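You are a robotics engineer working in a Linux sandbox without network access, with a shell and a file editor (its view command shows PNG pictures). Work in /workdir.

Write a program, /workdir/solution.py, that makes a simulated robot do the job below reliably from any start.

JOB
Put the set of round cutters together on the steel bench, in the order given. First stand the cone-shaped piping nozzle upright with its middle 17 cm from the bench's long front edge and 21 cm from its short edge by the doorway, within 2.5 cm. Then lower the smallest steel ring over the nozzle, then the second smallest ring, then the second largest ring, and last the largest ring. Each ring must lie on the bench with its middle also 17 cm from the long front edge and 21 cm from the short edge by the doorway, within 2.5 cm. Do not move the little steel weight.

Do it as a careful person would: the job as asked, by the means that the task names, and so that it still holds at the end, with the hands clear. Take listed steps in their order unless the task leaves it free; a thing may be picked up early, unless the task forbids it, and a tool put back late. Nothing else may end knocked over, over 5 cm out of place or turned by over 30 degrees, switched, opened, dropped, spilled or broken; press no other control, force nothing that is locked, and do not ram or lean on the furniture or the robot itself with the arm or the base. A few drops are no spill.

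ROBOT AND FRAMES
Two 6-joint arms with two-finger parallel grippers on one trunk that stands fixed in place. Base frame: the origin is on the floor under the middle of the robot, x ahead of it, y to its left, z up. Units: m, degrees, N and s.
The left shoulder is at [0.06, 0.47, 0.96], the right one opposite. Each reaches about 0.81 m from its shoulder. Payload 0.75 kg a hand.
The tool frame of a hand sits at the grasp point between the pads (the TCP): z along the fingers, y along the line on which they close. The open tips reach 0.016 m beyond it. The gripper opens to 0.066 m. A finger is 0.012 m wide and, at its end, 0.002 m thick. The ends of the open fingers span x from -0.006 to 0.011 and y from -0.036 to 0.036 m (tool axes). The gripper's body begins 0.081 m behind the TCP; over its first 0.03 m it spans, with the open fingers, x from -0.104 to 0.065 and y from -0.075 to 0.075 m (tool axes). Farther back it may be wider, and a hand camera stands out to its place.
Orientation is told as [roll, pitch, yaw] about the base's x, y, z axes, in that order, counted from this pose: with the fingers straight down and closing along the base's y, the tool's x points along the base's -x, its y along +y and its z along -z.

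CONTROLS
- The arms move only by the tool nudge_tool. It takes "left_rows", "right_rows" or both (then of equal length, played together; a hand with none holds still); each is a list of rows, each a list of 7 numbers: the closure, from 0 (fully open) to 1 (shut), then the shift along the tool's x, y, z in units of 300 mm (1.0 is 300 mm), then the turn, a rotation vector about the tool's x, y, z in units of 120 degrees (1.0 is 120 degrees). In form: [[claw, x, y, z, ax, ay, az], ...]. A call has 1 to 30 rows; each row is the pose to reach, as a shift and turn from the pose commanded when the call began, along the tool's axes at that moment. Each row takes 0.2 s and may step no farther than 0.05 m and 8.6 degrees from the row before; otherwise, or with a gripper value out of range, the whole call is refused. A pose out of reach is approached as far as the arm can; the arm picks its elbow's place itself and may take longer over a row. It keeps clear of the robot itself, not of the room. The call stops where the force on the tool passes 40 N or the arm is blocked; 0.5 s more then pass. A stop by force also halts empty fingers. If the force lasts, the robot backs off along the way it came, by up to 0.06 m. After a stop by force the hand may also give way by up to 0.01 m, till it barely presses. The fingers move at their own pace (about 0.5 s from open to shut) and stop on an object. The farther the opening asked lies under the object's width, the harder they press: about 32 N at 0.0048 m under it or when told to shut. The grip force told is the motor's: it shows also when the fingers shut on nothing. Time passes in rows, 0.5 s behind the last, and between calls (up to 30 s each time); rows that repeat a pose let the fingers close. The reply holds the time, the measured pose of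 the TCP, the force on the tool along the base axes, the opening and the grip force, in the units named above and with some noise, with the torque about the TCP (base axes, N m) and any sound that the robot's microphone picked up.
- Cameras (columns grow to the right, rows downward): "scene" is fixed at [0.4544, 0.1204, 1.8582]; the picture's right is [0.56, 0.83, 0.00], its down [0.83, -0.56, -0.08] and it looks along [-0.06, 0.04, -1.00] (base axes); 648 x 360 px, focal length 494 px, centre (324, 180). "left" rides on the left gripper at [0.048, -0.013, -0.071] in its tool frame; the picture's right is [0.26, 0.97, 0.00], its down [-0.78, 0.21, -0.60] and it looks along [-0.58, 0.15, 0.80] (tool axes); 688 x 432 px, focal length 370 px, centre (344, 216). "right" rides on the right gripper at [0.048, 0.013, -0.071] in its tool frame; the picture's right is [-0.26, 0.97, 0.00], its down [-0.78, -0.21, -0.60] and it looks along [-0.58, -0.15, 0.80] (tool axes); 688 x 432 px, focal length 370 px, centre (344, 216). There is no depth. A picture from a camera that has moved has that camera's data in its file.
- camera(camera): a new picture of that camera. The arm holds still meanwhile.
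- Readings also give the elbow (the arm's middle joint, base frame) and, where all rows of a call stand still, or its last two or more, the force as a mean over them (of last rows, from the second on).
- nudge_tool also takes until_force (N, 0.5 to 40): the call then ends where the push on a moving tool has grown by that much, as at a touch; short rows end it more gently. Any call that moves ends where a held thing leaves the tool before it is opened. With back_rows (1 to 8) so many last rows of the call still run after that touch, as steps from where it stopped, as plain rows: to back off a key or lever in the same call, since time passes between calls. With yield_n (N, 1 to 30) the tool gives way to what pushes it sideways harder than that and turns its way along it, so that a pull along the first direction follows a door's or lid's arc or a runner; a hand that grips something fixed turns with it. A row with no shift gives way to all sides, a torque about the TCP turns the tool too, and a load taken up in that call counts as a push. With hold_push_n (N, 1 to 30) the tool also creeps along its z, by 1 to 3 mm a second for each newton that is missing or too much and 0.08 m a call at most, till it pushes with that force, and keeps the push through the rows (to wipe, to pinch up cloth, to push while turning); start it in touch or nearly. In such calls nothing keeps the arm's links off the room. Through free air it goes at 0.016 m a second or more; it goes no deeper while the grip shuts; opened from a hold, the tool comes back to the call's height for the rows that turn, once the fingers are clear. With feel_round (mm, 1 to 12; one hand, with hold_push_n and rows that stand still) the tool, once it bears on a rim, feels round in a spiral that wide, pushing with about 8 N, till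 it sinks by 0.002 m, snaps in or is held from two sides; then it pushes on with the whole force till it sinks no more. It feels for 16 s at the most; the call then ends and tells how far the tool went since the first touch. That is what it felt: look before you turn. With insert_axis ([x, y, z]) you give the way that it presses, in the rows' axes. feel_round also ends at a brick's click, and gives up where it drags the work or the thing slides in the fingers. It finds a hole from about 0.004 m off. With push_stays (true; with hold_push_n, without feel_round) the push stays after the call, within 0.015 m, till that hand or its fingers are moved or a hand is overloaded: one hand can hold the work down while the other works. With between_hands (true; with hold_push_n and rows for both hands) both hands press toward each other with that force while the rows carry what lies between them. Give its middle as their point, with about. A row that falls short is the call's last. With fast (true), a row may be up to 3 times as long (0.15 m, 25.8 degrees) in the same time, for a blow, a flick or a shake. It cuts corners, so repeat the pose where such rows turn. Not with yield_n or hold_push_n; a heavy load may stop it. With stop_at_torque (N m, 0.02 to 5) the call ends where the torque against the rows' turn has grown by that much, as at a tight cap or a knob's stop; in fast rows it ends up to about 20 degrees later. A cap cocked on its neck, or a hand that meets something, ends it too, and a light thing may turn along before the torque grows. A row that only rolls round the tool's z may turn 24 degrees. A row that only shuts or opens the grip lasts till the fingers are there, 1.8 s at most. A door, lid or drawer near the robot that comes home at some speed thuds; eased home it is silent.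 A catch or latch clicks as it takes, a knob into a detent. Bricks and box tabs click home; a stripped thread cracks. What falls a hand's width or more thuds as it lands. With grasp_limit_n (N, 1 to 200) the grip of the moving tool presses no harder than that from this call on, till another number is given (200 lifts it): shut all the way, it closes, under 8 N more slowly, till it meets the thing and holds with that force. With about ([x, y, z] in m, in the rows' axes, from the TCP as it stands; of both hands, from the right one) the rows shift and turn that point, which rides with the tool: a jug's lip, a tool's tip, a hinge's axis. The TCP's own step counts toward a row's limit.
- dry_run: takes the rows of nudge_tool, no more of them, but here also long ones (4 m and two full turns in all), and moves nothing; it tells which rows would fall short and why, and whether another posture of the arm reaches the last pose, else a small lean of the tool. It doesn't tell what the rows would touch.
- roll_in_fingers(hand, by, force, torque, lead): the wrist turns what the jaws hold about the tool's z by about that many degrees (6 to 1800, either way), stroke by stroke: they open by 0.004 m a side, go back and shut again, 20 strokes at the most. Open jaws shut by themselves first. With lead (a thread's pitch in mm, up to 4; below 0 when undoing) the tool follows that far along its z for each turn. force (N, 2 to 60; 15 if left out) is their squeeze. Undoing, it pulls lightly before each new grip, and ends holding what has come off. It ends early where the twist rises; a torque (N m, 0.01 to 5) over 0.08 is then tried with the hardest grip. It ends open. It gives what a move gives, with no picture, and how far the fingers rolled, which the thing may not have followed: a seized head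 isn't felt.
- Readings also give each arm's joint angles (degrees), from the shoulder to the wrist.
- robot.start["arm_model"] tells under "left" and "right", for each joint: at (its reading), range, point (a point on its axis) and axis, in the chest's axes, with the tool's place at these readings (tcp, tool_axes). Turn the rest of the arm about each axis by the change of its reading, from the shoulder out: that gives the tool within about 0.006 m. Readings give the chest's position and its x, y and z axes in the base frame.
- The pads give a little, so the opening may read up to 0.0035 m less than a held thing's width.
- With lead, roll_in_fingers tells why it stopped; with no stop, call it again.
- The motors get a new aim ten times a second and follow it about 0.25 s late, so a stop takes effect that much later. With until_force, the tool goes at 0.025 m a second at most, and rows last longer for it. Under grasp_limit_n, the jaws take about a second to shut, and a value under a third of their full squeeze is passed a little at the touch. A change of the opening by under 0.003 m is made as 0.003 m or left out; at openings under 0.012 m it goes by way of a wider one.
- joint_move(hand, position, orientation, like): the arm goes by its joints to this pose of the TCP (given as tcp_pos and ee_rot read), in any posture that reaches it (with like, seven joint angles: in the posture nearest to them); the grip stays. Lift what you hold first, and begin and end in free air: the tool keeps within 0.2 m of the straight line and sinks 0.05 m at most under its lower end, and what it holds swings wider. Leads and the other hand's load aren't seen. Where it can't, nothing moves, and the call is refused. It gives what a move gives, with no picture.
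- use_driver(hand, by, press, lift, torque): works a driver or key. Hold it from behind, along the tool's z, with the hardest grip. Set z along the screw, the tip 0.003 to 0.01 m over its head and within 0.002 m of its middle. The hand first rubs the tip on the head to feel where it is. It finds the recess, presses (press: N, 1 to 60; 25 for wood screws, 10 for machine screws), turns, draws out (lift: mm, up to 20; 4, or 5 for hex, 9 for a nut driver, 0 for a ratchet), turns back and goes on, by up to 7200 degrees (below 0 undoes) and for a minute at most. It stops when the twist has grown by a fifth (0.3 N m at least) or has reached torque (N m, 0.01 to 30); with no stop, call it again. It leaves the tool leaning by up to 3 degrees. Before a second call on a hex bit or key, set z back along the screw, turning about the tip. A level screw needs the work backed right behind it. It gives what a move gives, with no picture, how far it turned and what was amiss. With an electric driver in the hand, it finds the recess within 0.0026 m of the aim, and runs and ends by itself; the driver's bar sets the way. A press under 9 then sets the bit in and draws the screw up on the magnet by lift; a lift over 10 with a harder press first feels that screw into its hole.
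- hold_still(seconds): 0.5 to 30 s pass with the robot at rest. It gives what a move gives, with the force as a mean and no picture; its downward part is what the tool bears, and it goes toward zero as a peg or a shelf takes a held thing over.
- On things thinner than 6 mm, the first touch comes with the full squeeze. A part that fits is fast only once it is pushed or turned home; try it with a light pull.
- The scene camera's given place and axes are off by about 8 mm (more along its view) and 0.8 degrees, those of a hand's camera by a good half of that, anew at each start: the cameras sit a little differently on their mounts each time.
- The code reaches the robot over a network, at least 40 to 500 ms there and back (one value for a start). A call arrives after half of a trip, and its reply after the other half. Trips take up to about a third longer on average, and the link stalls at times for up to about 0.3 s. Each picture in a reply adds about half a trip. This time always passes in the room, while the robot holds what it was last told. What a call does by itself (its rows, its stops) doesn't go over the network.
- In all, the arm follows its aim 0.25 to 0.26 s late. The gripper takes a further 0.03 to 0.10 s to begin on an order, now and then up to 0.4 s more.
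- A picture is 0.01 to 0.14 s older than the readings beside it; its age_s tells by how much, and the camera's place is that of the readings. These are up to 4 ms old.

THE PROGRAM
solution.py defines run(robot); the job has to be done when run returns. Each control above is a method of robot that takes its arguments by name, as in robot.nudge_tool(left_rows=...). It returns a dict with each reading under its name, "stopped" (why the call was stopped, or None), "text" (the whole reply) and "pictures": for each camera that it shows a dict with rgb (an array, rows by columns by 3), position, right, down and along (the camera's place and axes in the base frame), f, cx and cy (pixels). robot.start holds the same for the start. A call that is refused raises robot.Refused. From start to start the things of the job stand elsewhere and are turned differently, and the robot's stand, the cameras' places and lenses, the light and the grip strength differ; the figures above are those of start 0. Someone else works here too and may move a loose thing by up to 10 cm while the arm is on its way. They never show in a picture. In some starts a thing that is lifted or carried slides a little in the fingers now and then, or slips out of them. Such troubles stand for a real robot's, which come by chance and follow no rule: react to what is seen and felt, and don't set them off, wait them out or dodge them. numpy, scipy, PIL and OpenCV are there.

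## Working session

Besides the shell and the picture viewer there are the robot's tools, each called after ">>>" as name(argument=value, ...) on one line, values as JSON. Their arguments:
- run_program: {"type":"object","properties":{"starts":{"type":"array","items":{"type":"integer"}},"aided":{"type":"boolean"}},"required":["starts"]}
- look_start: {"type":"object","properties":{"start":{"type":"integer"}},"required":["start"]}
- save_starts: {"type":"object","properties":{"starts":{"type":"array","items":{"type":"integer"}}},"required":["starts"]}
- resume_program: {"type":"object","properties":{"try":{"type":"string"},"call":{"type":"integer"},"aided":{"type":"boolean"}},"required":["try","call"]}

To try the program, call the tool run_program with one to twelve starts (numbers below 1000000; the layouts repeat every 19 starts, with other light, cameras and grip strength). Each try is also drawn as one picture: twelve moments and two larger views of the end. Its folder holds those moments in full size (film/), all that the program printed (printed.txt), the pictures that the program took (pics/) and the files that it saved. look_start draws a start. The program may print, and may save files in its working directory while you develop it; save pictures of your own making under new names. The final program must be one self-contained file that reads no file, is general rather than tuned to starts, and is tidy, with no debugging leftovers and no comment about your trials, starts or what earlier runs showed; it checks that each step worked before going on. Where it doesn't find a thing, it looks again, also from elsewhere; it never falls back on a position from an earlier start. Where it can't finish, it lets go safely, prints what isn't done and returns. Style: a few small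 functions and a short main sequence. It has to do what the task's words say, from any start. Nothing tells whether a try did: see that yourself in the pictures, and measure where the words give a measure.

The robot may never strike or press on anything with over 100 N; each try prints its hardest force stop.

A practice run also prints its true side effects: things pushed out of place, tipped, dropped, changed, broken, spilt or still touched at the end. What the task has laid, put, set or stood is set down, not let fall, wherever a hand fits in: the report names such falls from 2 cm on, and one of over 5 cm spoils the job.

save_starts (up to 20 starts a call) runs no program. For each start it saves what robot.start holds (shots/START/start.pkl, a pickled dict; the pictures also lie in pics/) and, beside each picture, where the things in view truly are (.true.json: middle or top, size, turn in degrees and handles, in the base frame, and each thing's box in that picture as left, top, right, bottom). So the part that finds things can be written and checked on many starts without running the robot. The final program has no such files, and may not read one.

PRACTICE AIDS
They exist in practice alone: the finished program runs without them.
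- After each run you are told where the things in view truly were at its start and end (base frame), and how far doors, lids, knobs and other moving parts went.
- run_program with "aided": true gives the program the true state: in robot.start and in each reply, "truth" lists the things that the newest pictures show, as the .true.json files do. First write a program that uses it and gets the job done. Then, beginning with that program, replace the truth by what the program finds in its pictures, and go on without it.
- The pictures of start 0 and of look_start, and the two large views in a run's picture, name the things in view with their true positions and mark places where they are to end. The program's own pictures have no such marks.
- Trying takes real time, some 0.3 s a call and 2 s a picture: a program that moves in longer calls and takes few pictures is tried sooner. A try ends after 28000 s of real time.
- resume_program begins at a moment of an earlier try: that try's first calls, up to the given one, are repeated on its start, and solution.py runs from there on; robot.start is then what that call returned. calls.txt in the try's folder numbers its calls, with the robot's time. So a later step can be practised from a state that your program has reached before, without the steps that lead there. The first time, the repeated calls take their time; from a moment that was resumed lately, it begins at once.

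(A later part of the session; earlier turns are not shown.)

```bash
cd /workdir; ls; cat mk.sh; wc -l src/*.py; ls old runs | tail -60
```

```text
__pycache__
exp
fing.py
fing2.py
fing3.py
kin.py
lib0.py
m1.py
m2.py
meas.py
mk.sh
mont.py
offs.py
old
park.py
pics
replay.py
runs
shots
solution.py
src
start0
t71.py
t71b.py
tar.py
tb2.py
tbowl.py
tdr.py
tdr2.py
tf.py
tfar.py
tfirst.py
tg.py
tg2.py
th.py
th2.py
tid.py
tid2.py
tj.py
tk.py
tk2.py
tl.py
tmv.py
tn.py
tn2.py
tnest.py
tnest2.py
tnest3.py
tp.py
tp2.py
tp3.py
tpiv.py
tplan.py
tprof.py
tq.py
tr.py
tr2.py
truth.txt
ts.py
ts2.out
ts2.py
tsv.py
tv.py
tvis.py
tw.py
ty.py
util.py
vw.py
vz.py
#!/bin/sh
cd /workdir
if [ "$1" = final ]; then cat src/[a-g]_*.py > solution.py; else cat src/[a-g]_*.py exp/debug.py $1 > solution.py; fi
python -m py_compile solution.py && python -c "import runpy; runpy.run_path('solution.py')" && echo built
  103 src/a_head.py
  270 src/b_vision.py
  193 src/c_arm.py
  221 src/d_scene.py
  127 src/e_plan.py
  409 src/f_job.py
 1323 total
038_start73
038_start82
039_start24
039_start33
039_start43
039_start52
040_start43
041_start43
042_start83
042_start84
042_start85
042_start86
042_start87
042_start88
042_start89
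042_start90
042_start91
042_start92
042_start93
042_start94
046_start85
046_start90
046_start91
046_start93
047_start81
047_start90
rep_036_start60
rep_036_start61
rep_036_start62
rep_036_start63
rep_036_start64
rep_036_start65
rep_036_start66
rep_036_start67
rep_036_start68
rep_036_start69
rep_036_start70
rep_036_start71
rep_037_start72
rep_037_start73
rep_037_start74
rep_037_start75
rep_037_start76
rep_037_start77
rep_037_start78
rep_037_start79
rep_037_start80
rep_037_start82
rep_042_start83
rep_042_start84
rep_042_start85
rep_042_start86
rep_042_start87
rep_042_start88
rep_042_start89
rep_042_start90
rep_042_start91
rep_042_start92
rep_042_start93
rep_042_start94
```

```bash
cd /workdir; cat src/a_head.py src/b_vision.py
```

```text
"""Stand the piping nozzle at its place on the steel bench and nest the four rings over it."""
import itertools

import cv2
import numpy as np
from scipy import ndimage
from scipy.linalg import block_diag
from scipy.optimize import linear_sum_assignment
from scipy.spatial.transform import Rotation

BENCH_Z = 0.90
FROM_FRONT, FROM_SIDE, TOLERANCE = 0.17, 0.21, 0.025
CELL = 0.002
PATIENCE = 20  # rounds without progress before the job is given up
LEVEL = 12  # degrees of lean up to which a thing seems to stand level
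UP = np.array([0.0, 0.0, 1.0])
TOOL_DOWN = np.diag([-1.0, 1.0, -1.0])


class Trouble(Exception):
    """A step did not go as it should."""


def turn(vector):
    return cv2.Rodrigues(np.array(vector, float))[0]


def turn_between(start, end):
    return Rotation.from_matrix(end @ start.T).as_rotvec()


def yawed(degrees):
    return turn((0, 0, np.radians(degrees)))


def pitched(degrees):
    return turn((0, np.radians(degrees), 0))


def lean(axes):
    """Degrees by which these axes are off upright."""
    return np.degrees(np.arctan2(np.hypot(*axes[:2, 2]), axes[2, 2]))


def righting(axes):
    """The least turn that stands these axes upright."""
    return np.cross(axes[:, 2], UP) / np.sinc(lean(axes) / 180)


def bearing(vector):
    return np.degrees(np.arctan2(vector[1], vector[0]))


def box(xs, ys, zs):
    """The corners of a box that is given in mm."""
    return np.array([[x, y, z] for x in xs for y in ys for z in zs]) / 1000


def unit(vectors):
    return vectors / (np.linalg.norm(vectors, axis=-1, keepdims=True) + 1e-12)


def apart(a, b):
    """Level distance between two places."""
    return float(np.linalg.norm(a[:2] - b[:2]))


def below(place):
    """The spot on the bench under a place."""
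    return np.r_[place[:2], BENCH_Z]


def off_path(place, start, end):
    """Level distance of a place from the straight way between two others."""
    way = (end - start)[:2]
    return apart(place, start + (end - start) * np.clip((place - start)[:2] @ way / (way @ way + 1e-9), 0, 1))


class Pose:
    """A place and three axes (the matrix's columns)."""

    def __init__(self, place, axes=None):
        self.place = np.array(place, float)
        self.axes = np.eye(3) if axes is None else axes

    def __matmul__(self, other):
        return Pose(self.carry(other.place), self.axes @ other.axes)

    def inverse(self):
        return Pose(-self.axes.T @ self.place, self.axes.T)

    def carry(self, points):
        return self.place + np.asarray(points) @ self.axes.T

    def local(self, points):
        return (points - self.place) @ self.axes

    def moved(self, shift, spin=(0, 0, 0)):
        return Pose(self.place + shift, turn(spin) @ self.axes)

    def gap_to(self, other):
        return np.r_[other.place - self.place, turn_between(self.axes, other.axes)]


# ---------------------------------------------------------------- shapes

class Shape:
    """A round thing, given as (radius, height) from its foot up, in mm, and the degrees it may lean by after a fall."""

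    def __init__(self, name, profile, wall=0.0, facets=0, leanings=()):
        self.name, self.wall, self.facets, self.leanings = name, wall / 1000, facets, leanings
        self.radii, self.levels = np.array(profile, float).T / 1000
        self.radius, self.height = self.radii.max(), self.levels[-1]

    def outside(self, points):
        """How far points lie outside the flank."""
        flank = np.interp(points[..., 2], self.levels, self.radii)
        return np.hypot(points[..., 0], points[..., 1]) - flank

    def skin(self, pose):
        """Points on the thing as it lies at a pose."""
        angles = np.linspace(0, 2 * np.pi, 24, endpoint=False)
        loop = np.c_[np.cos(angles), np.sin(angles), 0 * angles]
        return pose.carry(np.vstack([loop * np.interp(z, self.levels, self.radii) + UP * z
                                     for z in (0, 0.7 * self.height, self.height)]))

    def middle(self, pose):
        return pose.carry(UP * self.height / 2)

    def bottom(self, pose):
        return self.skin(pose)[:, 2].min()

    def resting(self, place, leaning, heading):
        """The pose in which it touches the bench with its middle over a place, its top leaning toward a heading."""
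        pose = Pose(np.zeros(3), yawed(heading) @ pitched(leaning) @ yawed(180))
        return pose.moved(place - np.r_[self.middle(pose)[:2], self.bottom(pose)])

    def hides(self, points, eye):
        """Which points the wall hides from the eye."""
        rays = eye - points
        first, last = np.sort(([[0], [self.height]] - points[:, 2]) / (rays[:, 2] + 1e-12), axis=0).clip(0, 1)
        nearest = np.clip(-(points * rays)[:, :2].sum(1) / (rays[:, :2] ** 2).sum(1), first, last)
        gaps = self.outside(points + np.array([first, nearest, last])[..., None] * rays)
        return (gaps.min(0) < 0.001) & (np.maximum(gaps[0], gaps[2]) > -0.0025) & (last - first > 0.007)

    def outline(self, eye, hollow=True):
        """Points on the edges seen from the eye, their directions and half widths."""
        sides = self.facets or 48
        angles = np.arange(sides + 1) * 2 * np.pi / sides
        outward = np.c_[np.cos(angles), np.sin(angles), 0 * angles]
        loops = [outward * r + UP * z for r, z in zip(self.radii, self.levels)]
        facing = [(np.cross(np.diff(low, axis=0), (high - low)[1:]) * (eye - low[1:])).sum(1) > 0
                  for low, high in zip(loops, loops[1:])]

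        def rim(loop, drawn=np.s_[:], half_width=0.0):
            return segments(loop[:-1][drawn], loop[1:][drawn], eye, min(0.004, loop[0, 0] / 4.5), half_width)

        parts = [rim(loop, below != above) for loop, below, above in zip(loops[1:], facing, facing[1:])]
        for end, beyond in ((0, eye[2] < 0), (-1, eye[2] > self.height)):
            if beyond:
                parts.append(rim(loops[end] - outward * self.wall / 2, half_width=self.wall / 2))
                continue
            inside = rim(loops[end] - outward * self.wall, ~facing[end] & (hollow and self.wall > 0))
            exits = inside[:, :3] + (eye - inside[:, :3]) * self.height / (abs(eye[2] - self.levels[end]) + 1e-9)
            parts += [rim(loops[end], facing[end]), inside[self.outside(exits) < -self.wall - 0.001]]
        for low, high, faces in zip(loops, loops[1:], facing):
            drawn = faces | np.roll(faces, 1) if self.facets else faces != np.roll(faces, 1)
            parts.append(segments(low[:-1][drawn], high[:-1][drawn], eye, 0.0035))
        return np.vstack(parts)


def segments(starts, ends, eye, spacing, half_width=0.0):
    """Rows of (point, direction, half width) along straight edges, evenly spaced as the eye sees them."""
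    lengths = np.linalg.norm(np.cross(ends - starts, unit(eye - starts)), axis=1)
    marks = np.arange(spacing / 2, lengths.sum(), spacing)
    edge, shares = np.divmod(np.interp(marks, np.r_[0, lengths.cumsum()], np.arange(len(lengths) + 1)), 1)
    starts, ways = starts[edge.astype(int)], (ends - starts)[edge.astype(int)]
    return np.c_[starts + shares[:, None] * ways, unit(ways), np.full(len(marks), half_width)]


class Nest:
    """Shapes that stand round each other, each at its pose in the nest's axes; only the smallest ring shows its inner foot."""

    def __init__(self, parts):
        self.parts = parts

    def outline(self, eye):
        rows = []
        for shape, at in self.parts:
            edges = shape.outline(at.local(eye), hollow=shape is RINGS[0])
            edges[:, :3], edges[:, 3:6] = at.carry(edges[:, :3]), edges[:, 3:6] @ at.axes.T
            for other, there in self.parts:
                if other is not shape:
                    edges = edges[~other.hides(there.local(edges[:, :3]), there.local(eye))]
            rows.append(edges)
        return np.vstack(rows)


class Fingers:
    """The outline of both fingers in the tool's axes."""
    TIP, HEEL, PALM, BACK_TIP, BACK = np.array(
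        [[8.7, 0, 16], [-0.9, 0, 16], [-13.7, 3.4, -20], [8.7, 2.7, 16], [16.25, 17.7, -20]]) / 1000
    BLADE = np.vstack([TIP, HEEL, BACK_TIP, box([-24], (7, 27), [-48]), box([20.4], (6, 26), [-40])])
    KNUCKLE = np.vstack([box([x], (6, 28), [z]) for x, z in ((-24, -48), (18, -35), (24, -39), (30, -47), (33, -58))])
    BOXES = [box((-3, 10), (0, 6), (8, 16)), box((-7, 12), (0, 11), (-3, 8)), box((-14, 16), (0, 18), (-20, -3)),
             box((-24, 24), (3, 27), (-40, -20)), box((-24, 32), (7, 27), (-72, -40))]

    def __init__(self, opening):
        self.opening = opening

    def both(self, points):
        return [(points + [0, self.opening / 2, 0]) * [1, side, 1] for side in (1, -1)]

    def bodies(self):
        """Convex bodies that cover the fingers."""
        return self.both(self.BLADE) + self.both(self.KNUCKLE)

    def outline(self, eye):
        parts = []
        for tip, heel, palm, back_tip, back in self.both(
                np.array([self.TIP, self.HEEL, self.PALM, self.BACK_TIP, self.BACK])):
            parts += [segments(tip[None], heel[None], eye, 0.0013),
                      segments(np.array([heel, back_tip]), np.array([palm, back]), eye, 0.002)]
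        return np.vstack(parts)


NOZZLE = Shape('nozzle', [(12, 0), (12, 5), (4.2, 42)], wall=1.2, facets=7, leanings=[101])
RINGS = [Shape(f'{size} mm ring', [(size / 2 - 0.2, 0), (size / 2 - 0.2, 30)], wall=1.2, leanings=[25, 90])
         for size in (44, 54, 64, 74)]
WEIGHT = Shape('weight', [(10, 0), (10, 17), (7, 27)])
BOWL = Shape('bowl', [(45, 0), (78, 38), (85, 76)], wall=2.0)
ORDER = [NOZZLE] + RINGS


# ---------------------------------------------------------------- seeing

class View:
    """A picture with its camera, its edges and what hides parts of it."""
    BINS = 12

    def __init__(self, picture, camera=None):
        axes = np.array([picture[key] for key in ('right', 'down', 'along')], float).T
        self.camera = camera or Pose(picture['position'], Rotation.from_matrix(axes).as_matrix())
        self.focal, self.centre = picture['f'], np.array([picture['cx'], picture['cy']]) - 0.5
        self.rgb = picture['rgb']
        grey = np.sqrt(picture['rgb'].astype(np.float32).mean(2) + 4)
        detail = cv2.GaussianBlur(grey, (0, 0), 0.7) - cv2.GaussianBlur(grey, (0, 0), 3)
        slope = np.dstack([cv2.Sobel(detail, -1, 1, 0), cv2.Sobel(detail, -1, 0, 1)])
        self.slope = slope / (5 * np.percentile(np.linalg.norm(slope, axis=2), 30) + 0.1)
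        self.clear = np.ones(grey.shape, np.uint8)
        self.screens, self.spread = [], {}

    def pixels(self, points):
        seen = self.camera.local(points)
        return self.centre + self.focal * seen[..., :2] / np.maximum(seen[..., 2:], 1e-3)

    def block(self, points, margin):
        """Leave out the part of the picture that a convex body covers."""
        hull = cv2.convexHull(np.clip(self.pixels(points), -5000, 5000).astype(np.int32))
        cv2.fillConvexPoly(self.clear, hull, 0)
        cv2.polylines(self.clear, [hull], True, 0, 2 * margin)

    def sample(self, image, pixels):
        return cv2.remap(image, pixels.astype(np.float32), None, cv2.INTER_LINEAR)

    def edges_near(self, reach):
        """Per edge direction, how strong an edge lies within so many pixels."""
        if reach not in self.spread:
            power = (self.slope ** 2).sum(2)
            maps = []
            for angle in np.arange(self.BINS) * np.pi / self.BINS:
                along = (self.slope @ np.float32([np.cos(angle), np.sin(angle)])) ** 2 / (power + 1e-6)
                strength = cv2.GaussianBlur(along ** 4 * power / (power + 1), (0, 0), 1.0)
                disc = cv2.getStructuringElement(cv2.MORPH_ELLIPSE, (2 * reach + 1,) * 2)
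                maps.append(np.where(self.clear, cv2.GaussianBlur(cv2.dilate(strength, disc), (0, 0), 0.3 + reach / 2), 0.3))
            self.spread[reach] = np.pad(np.float32(maps), ((0, 0), (1, 1), (1, 1)), constant_values=0.3)
        return self.spread[reach]

    def trace(self, shape, pose):
        """A shape's edges at a pose: points, pixels, normals, half widths, and which are in sight."""
        edges = shape.outline(pose.local(self.camera.place))
        points, ways = pose.carry(edges[:, :3]), edges[:, 3:6] @ pose.axes.T
        pixels = self.pixels(points)
        normals = unit(self.pixels(points + 1e-4 * ways) - pixels)[:, ::-1] * [1, -1]
        across = np.cross(ways, pose.axes[:, 2]) * edges[:, 6:]
        widths = np.abs(((self.pixels(points + across) - pixels) * normals).sum(1))
        widths = np.where(edges[:, 6] > 0, np.hypot(widths, 1.0), 0)
        visible = self.sample(self.clear, pixels[None])[0] > 0
        visible &= (np.abs(pixels - self.centre) < self.centre - 3).all(1)
        for other, at in self.screens:
            visible &= ~other.hides(at.local(points), at.local(self.camera.place))
        return points, pixels, normals, widths, visible

    def nearest_edges(self, pixels, normals, widths, reach):
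        """For each point, the offset along its normal to the best edge, and that edge's worth."""
        steps = np.arange(-reach, reach + 0.01, 0.25)
        strength = worth = 0
        for side in (-1, 1):
            spots = pixels[:, None] + (steps + side * widths[:, None])[..., None] * normals[:, None]
            slope = self.sample(self.slope, spots)
            along = (slope * normals[:, None]).sum(2) ** 2
            power = (slope ** 2).sum(2) + 1e-9
            strength = strength + (along / power) ** 2 * along ** 0.25
            worth = worth + (along / power) ** 2 * along / (along + 1) / 2
        best = (strength * (1 - 0.35 * (steps / reach) ** 2)).argmax(1)
        return steps[best], worth[np.arange(len(best)), best]


class Sighting:
    """Where a shape was found, the share of it in sight, and how well edges bear it out."""

    def __init__(self, pose, share=0.0, support=0.0, strain=0.0):
        self.pose, self.share, self.support = pose, share, support
        self.score = (support - 0.3) * np.sqrt(share) - 0.004 * strain


def refine(view, shape, pose, guess, spread, reaches):
    """Pull a shape's outline onto the picture's edges, held to a guess within its spread."""
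    firmness = np.linalg.inv(spread @ spread.T)
    for reach in reaches:
        points, pixels, normals, widths, visible = view.trace(shape, pose)
        if visible.sum() < 12:
            return Sighting(pose)
        offsets, worth = view.nearest_edges(pixels, normals, widths, reach)
        moves = [np.tile(axis, (len(points), 1)) for axis in np.eye(3)]
        moves += [np.cross(axis, points - pose.place) for axis in np.eye(3)]
        rates = np.array([((view.pixels(points + 1e-5 * move) - pixels) * normals).sum(1) / 1e-5 for move in moves]).T
        step = np.zeros(6)
        for _ in range(4):
            weights = visible * worth / (1 + ((offsets - rates @ step) / (0.3 * reach)) ** 2) / (0.5 + 0.2 * reach) ** 2
            step = np.linalg.solve(rates.T @ (rates * weights[:, None]) + firmness,
                                   rates.T @ (weights * offsets) + firmness @ pose.gap_to(guess))
        pose = pose.moved(step[:3], step[3:])
    support = (worth * np.exp(-(offsets - rates @ step) ** 2 / 2))[visible].mean()
    return Sighting(pose, visible.mean(), support, pose.gap_to(guess) @ firmness @ pose.gap_to(guess))


def rough_scores(view, shape, guess, changes, reach):
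    """How well edges fit the shape for each change (shift, turn) of the guess."""
    points, _, normals, _, visible = view.trace(shape, guess)
    for other, at in view.screens:
        keep = ~other.hides(at.local(points), at.local(view.camera.place))
        points, normals = points[keep], normals[keep]
    every = len(points) // 70 + 1
    arms, normals = points[::every] - guess.place, normals[::every]
    if not len(arms):
        return np.zeros(len(changes))
    bins = np.round(np.arctan2(normals[:, 1], normals[:, 0]) / np.pi * view.BINS).astype(int) % view.BINS
    maps = view.edges_near(reach)
    pixels = view.pixels(guess.place + changes[:, None, :3] + arms @ Rotation.from_rotvec(-changes[:, 3:]).as_matrix())
    columns, rows = np.clip(pixels + 1.5, 0, [maps.shape[2] - 1, maps.shape[1] - 1]).astype(int).transpose(2, 0, 1)
    return maps[bins, rows, columns].mean(1)


def find(view, shape, guess, doubt, tries=8):
    """The best sighting of a shape near a guess; doubt is in m level and upward, and in degrees of lean and spin."""
    level, upward, leaning, spin = doubt
    spread = block_diag(np.diag([level, level, upward]), guess.axes * np.radians([leaning, leaning, spin]))
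    scale = np.linalg.norm(guess.place - view.camera.place) / view.focal
    chance = np.random.default_rng(0)
    draws = 1.2 * chance.normal(size=(int(np.clip(8 * (level / scale) ** 2, 1500, 30000)), 6))
    for reach, keep in ((4, 150), (4, 60), (2, 40)):
        scores = rough_scores(view, shape, guess, draws @ spread.T, reach) - 0.002 * (draws ** 2).sum(1)
        best = draws[np.argsort(-scores)[:keep]]
        jitter = reach * np.array([scale, scale, 1.5 * scale, 0.007, 0.007, 0.05]) / np.linalg.norm(spread, axis=0)
        draws = np.vstack([best, np.repeat(best, 20, 0) + chance.normal(size=(20 * keep, 6)) * np.minimum(jitter, 0.5)])
    starts = [np.zeros(6)]
    for change in best @ spread.T:
        if len(starts) < tries and all(np.linalg.norm((change - other)[:3]) > 6 * scale for other in starts):
            starts.append(change)
    sightings = [refine(view, shape, guess.moved(start[:3], start[3:]), guess, spread, (6, 4, 3, 2, 2)) for start in starts]
    best = max(sightings, key=lambda sighting: sighting.score)
    return refine(view, shape, best.pose, guess, spread, (3, 2, 2, 1.5, 1.5))
```

```bash
cd /workdir; cat src/c_arm.py src/d_scene.py
```

```text
# ---------------------------------------------------------------- the arms

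def hand_axes(yaw, tilt):
    """Tool axes with the fingers leaning by tilt toward the heading yaw; a tilt below 0 turns the camera's side up."""
    return yawed(yaw) @ pitched(-tilt) @ TOOL_DOWN


def between(start, end, pace):
    """Poses from start to end, at most pace and a few degrees apart."""
    gap = start.gap_to(end)
    count = int(np.ceil(max(np.linalg.norm(gap[:3]) / pace, np.linalg.norm(gap[3:]) / (2.8 * pace), 1e-6)))
    return [start.moved(gap[:3] * share, gap[3:] * share) for share in np.arange(1, count + 1) / count]


def aloft(pose):
    """The pose drawn back along the fingers till it is above all that stands on the bench."""
    return pose @ Pose([0, 0, max(0, BENCH_Z + 0.125 - pose.place[2]) / min(pose.axes[2, 2], -0.3)])


class Arm:
    """One arm: its model, its readings, and moves that allow for its soft joints."""
    UPPER, FORE, HAND, SPAN = 0.306, 0.300, 0.200, 0.066
    BODY = [box((-22, 22), (-76, 76), (-96, -72)), box((40, 62), (-26, 26), (-92, -71)),
            box((-112, -20), (-24, 24), (-135, -86)), box((-35, 40), (-40, 40), (-200, -96))]
    # Degrees that a joint rests beyond its command after rising and after falling: at no reach, and more per metre.
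    RISEN = np.array([[-0.1, -0.3, 0.0, -0.12, -0.1, -0.1], [0, 1.4, 0, 0, 0, 0]])
    FALLEN = np.array([[0.1, 0.15, 0.55, 0.12, 0.25, 0.1], [0, 4.5, 0, 0, 0, 0]])

    def __init__(self, robot, side):
        self.robot, self.side, self.reading = robot, side, robot.start
        chest = Pose(robot.start['chest position'], np.array(robot.start['chest axes']).T)
        self.shoulder = chest.carry(robot.start['arm_model'][side]['point'][1])
        self.claw, self.aim, self.adrift = 0.0, self.told, True
        # What the pictures tell of the readings' errors: the hand's twist, the camera's seat, the offset from the scene picture.
        self.twist, self.seat, self.offset = np.zeros(3), Pose(np.zeros(3)), np.zeros(3)

    def read(self, name):
        return np.array(self.reading[f'{self.side}_{name}'], float)

    @property
    def opening(self):
        return float(self.read('opening'))

    @property
    def told(self):
        """The tool's pose as the motors tell it."""
        return Pose(self.read('tcp_pos'), Rotation.from_euler('xyz', self.read('ee_rot'), degrees=True).as_matrix() @ TOOL_DOWN)

    @property
    def tool(self):
        return self.twisted(self.told, 1)

    def heading(self, place):
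        return bearing(place - self.shoulder)

    def twisted(self, pose, sense):
        """A pose with the hand's twist put in or taken out; the wrist keeps its height."""
        turned = pose.moved(0, sense * yawed(self.heading(pose.place)) @ self.twist)
        return turned.moved(UP * self.HAND * (turned.axes[2, 2] - pose.axes[2, 2]))

    def posture(self, pose):
        """The six joint angles for a pose, or for the nearest one that the arm stretches to."""
        wrist = pose.place - self.HAND * pose.axes[:, 2] - self.shoulder
        far = np.linalg.norm(wrist)
        rise, raised, bent = np.degrees(np.arccos(np.clip(
            [wrist[2] / far, (far ** 2 + self.UPPER ** 2 - self.FORE ** 2) / (2 * far * self.UPPER),
             (far ** 2 - self.UPPER ** 2 - self.FORE ** 2) / (2 * self.UPPER * self.FORE)], -1, 1)))
        hand = (yawed(bearing(wrist)) @ pitched(rise - raised + bent)).T @ pose.axes
        return np.array([bearing(wrist), rise - raised, bent, bearing(hand[:, 2]), lean(hand), bearing(hand[2] * [-1, 1, 1])])

    def chain(self, joints):
        """The places of the elbow and the wrist, and the tool's pose, at these joint angles."""
        upper = Pose(self.shoulder, yawed(joints[0]) @ pitched(joints[1]))
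        elbow = upper @ Pose(self.UPPER * UP, pitched(joints[2]))
        wrist = elbow @ Pose(self.FORE * UP, yawed(joints[3]) @ pitched(joints[4]) @ yawed(joints[5]))
        return elbow.place, wrist.place, wrist @ Pose(self.HAND * UP)

    def strain(self, *poses):
        """How awkward the worst of these poses is for the arm; out of reach it is infinite."""
        worst = 0
        for pose in poses:
            _, _, elbow, forearm, wrist, roll = self.posture(self.twisted(pose.moved(self.offset), -1))
            ease = min(1, (elbow - 16) / 32, (140 - elbow) / 10, (90 - abs(forearm)) / 30,
                       (120 - wrist) / 15, (wrist - 15) / 15, (168 - abs(roll)) / 6)
            if ease < 0:
                return np.inf
            worst = max(worst, 6 * (1 - ease) ** 2 + (lean(-pose.axes) / 45) ** 2 + (forearm / 50) ** 2 + (roll / 400) ** 2)
        return worst

    def send(self, aims, **options):
        """Command a row for each pose."""
        rows = [[self.claw, *(self.aim.local(aim.place) / 0.3).tolist(),
                 *(np.degrees(turn_between(self.aim.axes, aim.axes) @ self.aim.axes) / 120).tolist()] for aim in aims]
        self.reading = self.robot.nudge_tool(**{f'{self.side}_rows': rows}, **options)
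        self.aim = aims[-1]
        if self.reading['stopped']:
            self.halt(self.reading['stopped'])

    def halt(self, reason):
        """End a move that went wrong; where the motors aim is then only roughly known."""
        self.aim, self.adrift = self.told, True
        raise Trouble(f'the {self.side} arm {reason}')

    def move(self, *poses, pace=0.025):
        """Go straight from pose to pose, leading each joint by what friction holds it back."""
        here, joints, aims = self.told, self.posture(self.told), [self.aim]
        lag = joints - self.posture(self.aim)
        for pose in poses:
            for here in between(here, self.twisted(pose, -1), pace):
                wanted, reach = self.posture(here), np.array([1, apart(here.place, self.shoulder)])
                if np.abs(wanted - joints).max() > 90:
                    raise Trouble(f'the {self.side} wrist does not turn that far')
                band = np.array([reach @ self.RISEN, reach @ self.FALLEN])
                risen, fallen = band - self.adrift * band.mean(0)
                driven = np.abs(wanted - joints) > [0.04, 0.12, 0.06, 0.06, 0.06, 0.1]
                lag[driven] = np.where(wanted > joints, lag.clip(risen - 0.7, risen), lag.clip(fallen, fallen + 0.7))[driven]
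                joints[driven] = wanted[driven]
                aims += between(aims[-1], self.chain(joints - lag)[2], 0.048)
            aims += aims[-1:] * 2
        for first in range(1, len(aims), 30):
            self.send(aims[first:first + 30])
        if np.linalg.norm(self.told.place - self.chain(joints)[2].place) > 0.025:
            self.halt('fell short')

    def settle(self, pose, within=0.0015, pace=0.015):
        """Go to a pose and correct till the tool is there."""
        for _ in range(4):
            self.move(pose, pace=pace)
            miss = np.linalg.norm((pose.place - self.tool.place) * [1, 1, 0.6])
            if miss < within:
                return
        if miss > 0.005:
            raise Trouble(f'something is in the way of the {self.side} hand')

    def way(self, start, end):
        """Poses that lead to the end: straight if the arm can follow, else as its joints would go, but no lower."""
        if self.strain(*between(start, end, 0.03)) < np.inf:
            return [end]
        first, last = self.posture(start), self.posture(end)
        count, least = int(np.abs(last - first).max() / 30) + 1, min(start.place[2], end.place[2])
        poses = [self.chain(first + (last - first) * k / count)[2] for k in range(1, count)]
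        return [pose.moved(UP * max(0, least - pose.place[2])) for pose in poses] + [end]

    def travel(self, pose):
        """Go to a pose, passing high over the bench."""
        self.move(aloft(self.tool), *self.way(aloft(self.tool), aloft(pose)), pose, pace=0.04)

    def park(self):
        """Go to the side of the robot, clear of the bench and of the scene camera's view."""
        place = self.shoulder * [1, 0.96, 1] + [0.18, 0, 0.13]
        pose = Pose(place, hand_axes(self.heading(place), 0))
        if np.linalg.norm(self.tool.place - place) > 0.04 and self.reading is not self.robot.start:
            self.travel(pose)
            self.adrift |= np.linalg.norm(self.tool.place - place) > 0.008
        if self.adrift:
            self.reading = self.robot.joint_move(hand=self.side, position=place.tolist(), orientation=[0, 0, self.heading(place)],
                                                 like=list(self.robot.start[f'{self.side}_joint angles']))
            self.adrift = bool(self.reading['stopped'])
            self.aim = self.told if self.adrift else pose

    def grip(self, opening, **options):
        """Open or shut the fingers on the spot."""
        self.claw = float(np.clip(1 - opening / self.SPAN, 0, 1))
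        self.send([self.aim] * 4, **options)

    def links(self):
        """Convex bodies that cover the arm."""
        elbow, wrist, _ = self.chain(self.posture(self.told))
        cube = box((-45, 45), (-45, 45), (-45, 45))
        limbs = [np.vstack([cube + elbow, cube + end]) for end in (self.shoulder, wrist)]
        return limbs + [self.tool.carry(part) for part in self.BODY + Fingers(self.opening).bodies()]

    def calibrate(self, picture):
        """Find how the hand's camera sits, from the open fingers in its picture."""
        view = View(picture)
        self.seat = find(view, Fingers(self.SPAN), self.told, (0.004, 0.005, 0.01, 0.01)).pose.inverse() @ view.camera

    def look(self):
        """A new picture from the hand, with the fingers left out."""
        view = View(self.robot.camera(camera=self.side)['pictures'][self.side], self.tool @ self.seat)
        for finger in Fingers(self.opening).bodies():
            view.block(self.tool.carry(finger), 4)
        return view

    def level_by(self, pose):
        """Correct the hand's twist by a thing that stands level; tells that thing's corrected pose."""
        in_hand = self.tool.inverse() @ pose
        twist = self.twist + righting(pose.axes) @ yawed(self.heading(self.tool.place))
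        if np.linalg.norm(twist) < np.radians(LEVEL):
            self.twist = twist
        return self.tool @ in_hand


# ---------------------------------------------------------------- the bench from above

def bench_grid(frame, xs, ys):
    return frame.carry(np.dstack([*np.meshgrid(xs, ys, indexing='ij'), np.zeros((len(xs), len(ys)))]))


def peaks(scores, size, count):
    """The cells of the highest local maxima."""
    cells = np.argwhere(scores == ndimage.maximum_filter(scores, size, mode='wrap'))
    return [tuple(cell) for cell in cells[np.argsort(-scores[tuple(cells.T)])[:count]]]


def pattern_of(shape, lean):
    """How a shape shows from above, leaning so many cells per metre of height, as layers and a window."""
    cells = np.dstack(np.mgrid[-32:33, -32:33]) @ [1, 1j] + 1e-6
    slices = [(cells - lean * (level - 0.015), (np.interp(level, shape.levels, shape.radii) - shape.wall / 2) / CELL)
              for level in np.linspace(0, shape.height, 9)]
    gaps = np.array([abs(offsets) - radius for offsets, radius in slices])
    ways = np.array([(offsets / abs(offsets)) ** 2 for offsets, _ in slices])
    outside, inside = gaps.min(0), 1 / (1 + np.exp(gaps.min(0)))
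    if shape in RINGS:
        edges = np.exp(-gaps[-1] ** 2 / 3) * ways[-1] + 0.6 * np.exp(-gaps[0] ** 2 / 3) * ways[0]
        wall, window = (outside < 0) & (gaps.max(0) > 0), outside < 5
        shine, shade = (0.5 - gaps[-1] ** 2 / 1.5) * np.exp(-gaps[-1] ** 2 / 1.5), -0.2 * (wall + inside)
    else:
        edges = 0.6 * np.exp(-outside ** 2 / 3) * np.take_along_axis(ways, gaps.argmin(0)[None], 0)[0]
        wall, window = 2 * inside, outside < 8
        shine, shade = 0 * inside, -0.15 / (1 + np.exp(outside / 2 - 1)) + (0.3 if shape is WEIGHT else -0.1) * inside
    layers = [edges.real, edges.imag, np.maximum(abs(edges), 0.4 * wall) / 2, shine, shade]
    return np.float32(np.dstack(layers) * window[..., None]), np.float32(window)


class Overhead:
    """The scene picture laid flat, as layers: edge directions, edge strength, bright lines and shade."""

    def __init__(self, view, goal=None):
        self.view, self.grid = view, bench_grid(Pose([0.086, -0.664, BENCH_Z]), np.arange(464) * CELL, np.arange(764) * CELL)
        pixels = view.pixels(self.grid + 0.015 * UP).astype(np.float32)
        grey = np.log(np.float32(view.rgb).mean(2) + 8)
        grey = cv2.remap(grey, pixels, None, cv2.INTER_CUBIC, borderMode=cv2.BORDER_REPLICATE)
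        self.seen = view.sample(view.clear, pixels) > 0
        by_x, by_y = np.gradient(cv2.GaussianBlur(grey, (0, 0), 0.6))
        (xx, xy), yy = np.gradient(by_x), np.gradient(by_y, axis=1)
        edges = (by_x + 1j * by_y) ** 2 + (xx - yy + 2j * xy) * (xx + yy)
        noise = 30 * np.percentile(abs(edges)[self.seen], 30) + 1e-6
        edges /= abs(edges) + noise
        shade = cv2.GaussianBlur(grey, (0, 0), 1) - (cv2.medianBlur(np.uint8(45 * grey), 61) + 0.5) / 45
        layers = [edges.real, edges.imag, abs(edges) / 2, -np.tanh((xx + yy) / np.sqrt(noise)) / 2, 0.4 * np.tanh(10 * shade)]
        self.layers = np.float32(np.dstack(layers) * self.seen[..., None])
        self.remoteness = 0 if goal is None else 0.4 * np.maximum(np.linalg.norm(self.grid - goal, axis=2) - 0.25, 0)

    def likeness(self, shape):
        """How much each place looks like the shape standing there."""
        scores = np.zeros(self.seen.shape)
        for row, column in 50 * np.argwhere(self.seen[32:-32, 32:-32].reshape(8, 50, 14, 50).any((1, 3))):
            ray = self.grid[row + 57, column + 57] - self.view.camera.place
            pattern, window = pattern_of(shape, -ray[:2] @ [1, 1j] / ray[2] / CELL)
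            tile = self.layers[row:row + 114, column:column + 114]
            match = sum(cv2.matchTemplate(tile[..., k], pattern[..., k], cv2.TM_CCORR) for k in range(5))
            power = cv2.matchTemplate((tile ** 2).sum(2), window, cv2.TM_CCORR)
            whole = (pattern ** 2).sum(2)
            shown = cv2.matchTemplate(np.float32(self.seen[row:row + 114, column:column + 114]), whole, cv2.TM_CCORR)
            scores[row + 32:row + 82, column + 32:column + 82] = match / np.sqrt((power + 3) * (0.7 * shown + 0.3 * whole.sum()))
        return scores

    def keep(self, cells):
        """Leave out all but these cells."""
        self.seen &= cells
        self.layers *= self.seen[..., None]

    def leave_out(self, shape, place):
        ray = place - self.view.camera.place
        for level in (-0.015, shape.height - 0.015):
            self.keep(np.linalg.norm(self.grid - place + level * (ray / ray[2] - UP), axis=2) > shape.radius + 0.004)

    def clutter(self, spread):
        return cv2.GaussianBlur(2 * self.layers[..., 2], (0, 0), spread / CELL)

    def rings(self, rings):
        """The places of those of the rings that are seen, each on a spot of its own, the surest first."""
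        if not rings:
            return {}
        scores = np.array([self.likeness(ring) * self.seen - self.remoteness for ring in rings])
        spots = [np.s_[row - 6:row + 7, column - 6:column + 7] for row, column in peaks(scores.max(0), 35, 6)]
        table = np.array([[score[spot].max(initial=0) for spot in spots] for score in scores])
        pairs = sorted(zip(*linear_sum_assignment(table, maximize=True)), key=lambda pair: -table[pair])
        return {rings[k]: self.grid[spots[at]][peaks(scores[k][spots[at]], 1, 1)[0]] for k, at in pairs if table[k, at] > 0.36}

    def traces(self, ring):
        """The places that look faintly like a ring, the most like it first."""
        scores = self.likeness(ring) * self.seen - self.remoteness
        return [self.grid[cell] for cell in peaks(scores, 35, 2) if scores[cell] > 0.28]

    def arrivals(self, earlier):
        """The places where something lies that an earlier picture did not show."""
        gain = (self.clutter(0.012) - earlier.clutter(0.012)) * ndimage.minimum_filter(earlier.seen, 25) - self.remoteness
        return [self.grid[cell] for cell in peaks(gain, 35, 2) if gain[cell] > 0.2]

    def nearest(self, shape, place):
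        """Where the shape most likely stands, close to a place."""
        scores = self.likeness(shape) - (np.linalg.norm(self.grid - place, axis=2) / 0.08) ** 2
        return self.grid[np.unravel_index(scores.argmax(), scores.shape)]

    def small_things(self):
        """The places of small lone things, the most like the nozzle first."""
        nozzle, weight = self.likeness(NOZZLE), self.likeness(WEIGHT)
        scores = (np.maximum(nozzle, weight) - np.maximum(self.clutter(0.035) - 0.2, 0)) * self.seen - self.remoteness
        cells = [cell for cell in peaks(scores, 21, 5) if scores[cell] > 0.38]
        return [self.grid[cell] for cell in sorted(cells, key=lambda cell: 0.5 * weight[cell] - nozzle[cell] - scores[cell] / 2)]

    def free_places(self):
        room = ndimage.distance_transform_edt(self.seen & (self.clutter(0.004) < 0.3)) * CELL
        return self.grid[::15, ::15][room[::15, ::15] > 0.045]


def level_slopes(view, grid):
    """The slopes of brightness and of tint along a grid's two directions, and what of the grid is in sight."""
    pixels = view.pixels(grid)
    colours = np.log(view.sample(np.float32(view.rgb), pixels) + 8)
    seen = cv2.erode(view.sample(view.clear, pixels), np.ones((5, 5))) > 0
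    slopes = []
    for layer, blur in ((colours.mean(2), 0.6), (colours[..., 0] - colours[..., 2], 1.0)):
        by_x, by_y = np.gradient(cv2.GaussianBlur(layer, (0, 0), blur))
        size = np.hypot(by_x, by_y)
        slopes.append(seen * (by_x + 1j * by_y) / np.hypot(size, 4 * np.percentile(size[seen], 30) + 0.01))
    return np.complex64(np.dstack(slopes)), np.float32(seen)


def first_lines(slopes, seen):
    """For a line from each cell along its row: how surely it is a long edge with no other close inside it."""
    def along(cells):
        return cv2.blur(cells, (130, 1), anchor=(0, 0), borderType=cv2.BORDER_CONSTANT)
    strength = np.abs(cv2.blur(slopes, (15, 1))).max(2)
    crest = strength >= cv2.dilate(strength, np.ones((3, 1)))
    edge = cv2.dilate(np.clip(4 * strength - 1, 0, 1) * crest, np.ones((3, 1)))
    support = along(edge * seen) / (along(seen) + 0.1)
    sure = np.clip((support - 0.35) / 0.3, 0, 1)
    return sure - np.roll(cv2.dilate(sure, np.ones((50, 1)), anchor=(0, 0)), -4, 0) + support


def corner_at(view, places, yaw):
    """The best corner whose short edge runs at this yaw: near the robot, and with these places on it."""
    frame, steps = Pose(np.median(places, axis=0), yawed(yaw)), np.arange(-0.45, 0.35, 0.0025)
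    grid = bench_grid(frame, steps, steps)
    slopes, seen = level_slopes(view, grid)
    front, side = first_lines(slopes.real, seen), first_lines(slopes.imag.swapaxes(0, 1), seen.T).T
    lines = 0.7 * np.minimum(front, side) + 0.15 * (front + side)
    held = sum(np.outer(steps < x, steps < y) for x, y, _ in frame.local(places))
    scores = lines + 0.2 * held - np.hypot(grid[..., 0], grid[..., 1])
    cell = np.unravel_index(scores.argmax(), scores.shape)
    return scores[cell] * (lines[cell] > 1), yaw, Pose(grid[cell], frame.axes)


def find_corner(view):
    """The near corner of the bench that the rings lie on, with x along the short edge and y along the front edge."""
    places = np.array(list(Overhead(view).rings(RINGS).values()))
    if not len(places):
        raise Trouble('no ring is seen from above')
    _, yaw, _ = max(corner_at(view, places, yaw) for yaw in np.arange(-134, 45, 2))
    score, _, corner = max(corner_at(view, places, yaw + change) for change in np.arange(-2, 2.1, 0.5))
    if score <= 0:
        raise Trouble("the bench's corner is not seen")
    return corner


def find_bowl(view, corner):
    """The place of the mixing bowl, or None."""
    guesses = bench_grid(corner, [0.2, 0.45], [0.2, 0.45]).reshape(-1, 3)
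    seen = max((find(view, BOWL, Pose(guess), (0.08, 0.001, 0.01, 0.01), 3) for guess in guesses),
               key=lambda sighting: sighting.score)
    return seen.pose.place if seen.score > 0.1 else None


class Survey:
    """What lies where on the bench, given how it looked at first and the things that have been put together."""

    def __init__(self, view, first_view, corner, placed):
        self.goal, self.placed = corner.carry([FROM_FRONT, FROM_SIDE, 0]), list(placed)
        top, loose = Overhead(view, self.goal), [ring for ring in RINGS if ring not in placed]
        top.keep((corner.local(top.grid)[..., :2] > 0.008).all(2))
        self.nest = top.nearest(placed[-1], self.goal) if placed else self.goal
        self.things = [(shape, self.nest) for shape in placed]
        bowl = find_bowl(view, corner)
        self.things += [] if bowl is None else [(BOWL, bowl)]
        for shape, place in self.things:
            top.leave_out(shape, place)
        self.rings = top.rings(loose)
        for ring, place in self.rings.items():
            top.leave_out(ring, place)
        self.small, self.faint = top.small_things(), top.traces(loose[0]) if loose else []
        self.new = top.arrivals(Overhead(first_view))
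        self.things += list(self.rings.items()) + [(NOZZLE, place) for place in self.small]
        free = [place for place in top.free_places() if 0.09 < apart(place, self.goal) < 0.18]
        self.free = free[::len(free) // 10 + 1]

    def places_of(self, shape):
        """Where a shape may be, the likeliest place first."""
        if shape is NOZZLE:
            return self.small + self.new
        return [place for ring, place in self.rings.items() if ring is shape] + self.new + self.faint

    def allows(self, shape, pose):
        """Whether a shape can be at a pose: someone may have shifted it since, but a fallen one shows from above."""
        shown = any(apart(shape.middle(pose), place) < 0.045 for place in self.places_of(shape) + [self.nest])
        return shown or lean(pose.axes) < LEVEL

    def is_home(self, pose):
        """Whether a ring at this pose lies flat on the bench round the things that were put together."""
        return bool(self.placed and np.linalg.norm(pose.place - self.nest) < 0.02 and lean(pose.axes) < LEVEL)

    def in_way_of(self, shape):
        """A loose ring that leaves no room for a shape at the nest, or None."""
        return next((ring for ring, place in self.rings.items()
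                     if ring is not shape and apart(place, self.nest) < ring.radius + shape.radius + 0.012), None)

    def others(self, shape, start, nest=True):
        """All things but the one that lies at the start, with or without those of the nest."""
        return [(other, place) for other, place in self.things
                if (nest if place is self.nest else other is not shape or apart(place, start) > 0.03)]
```

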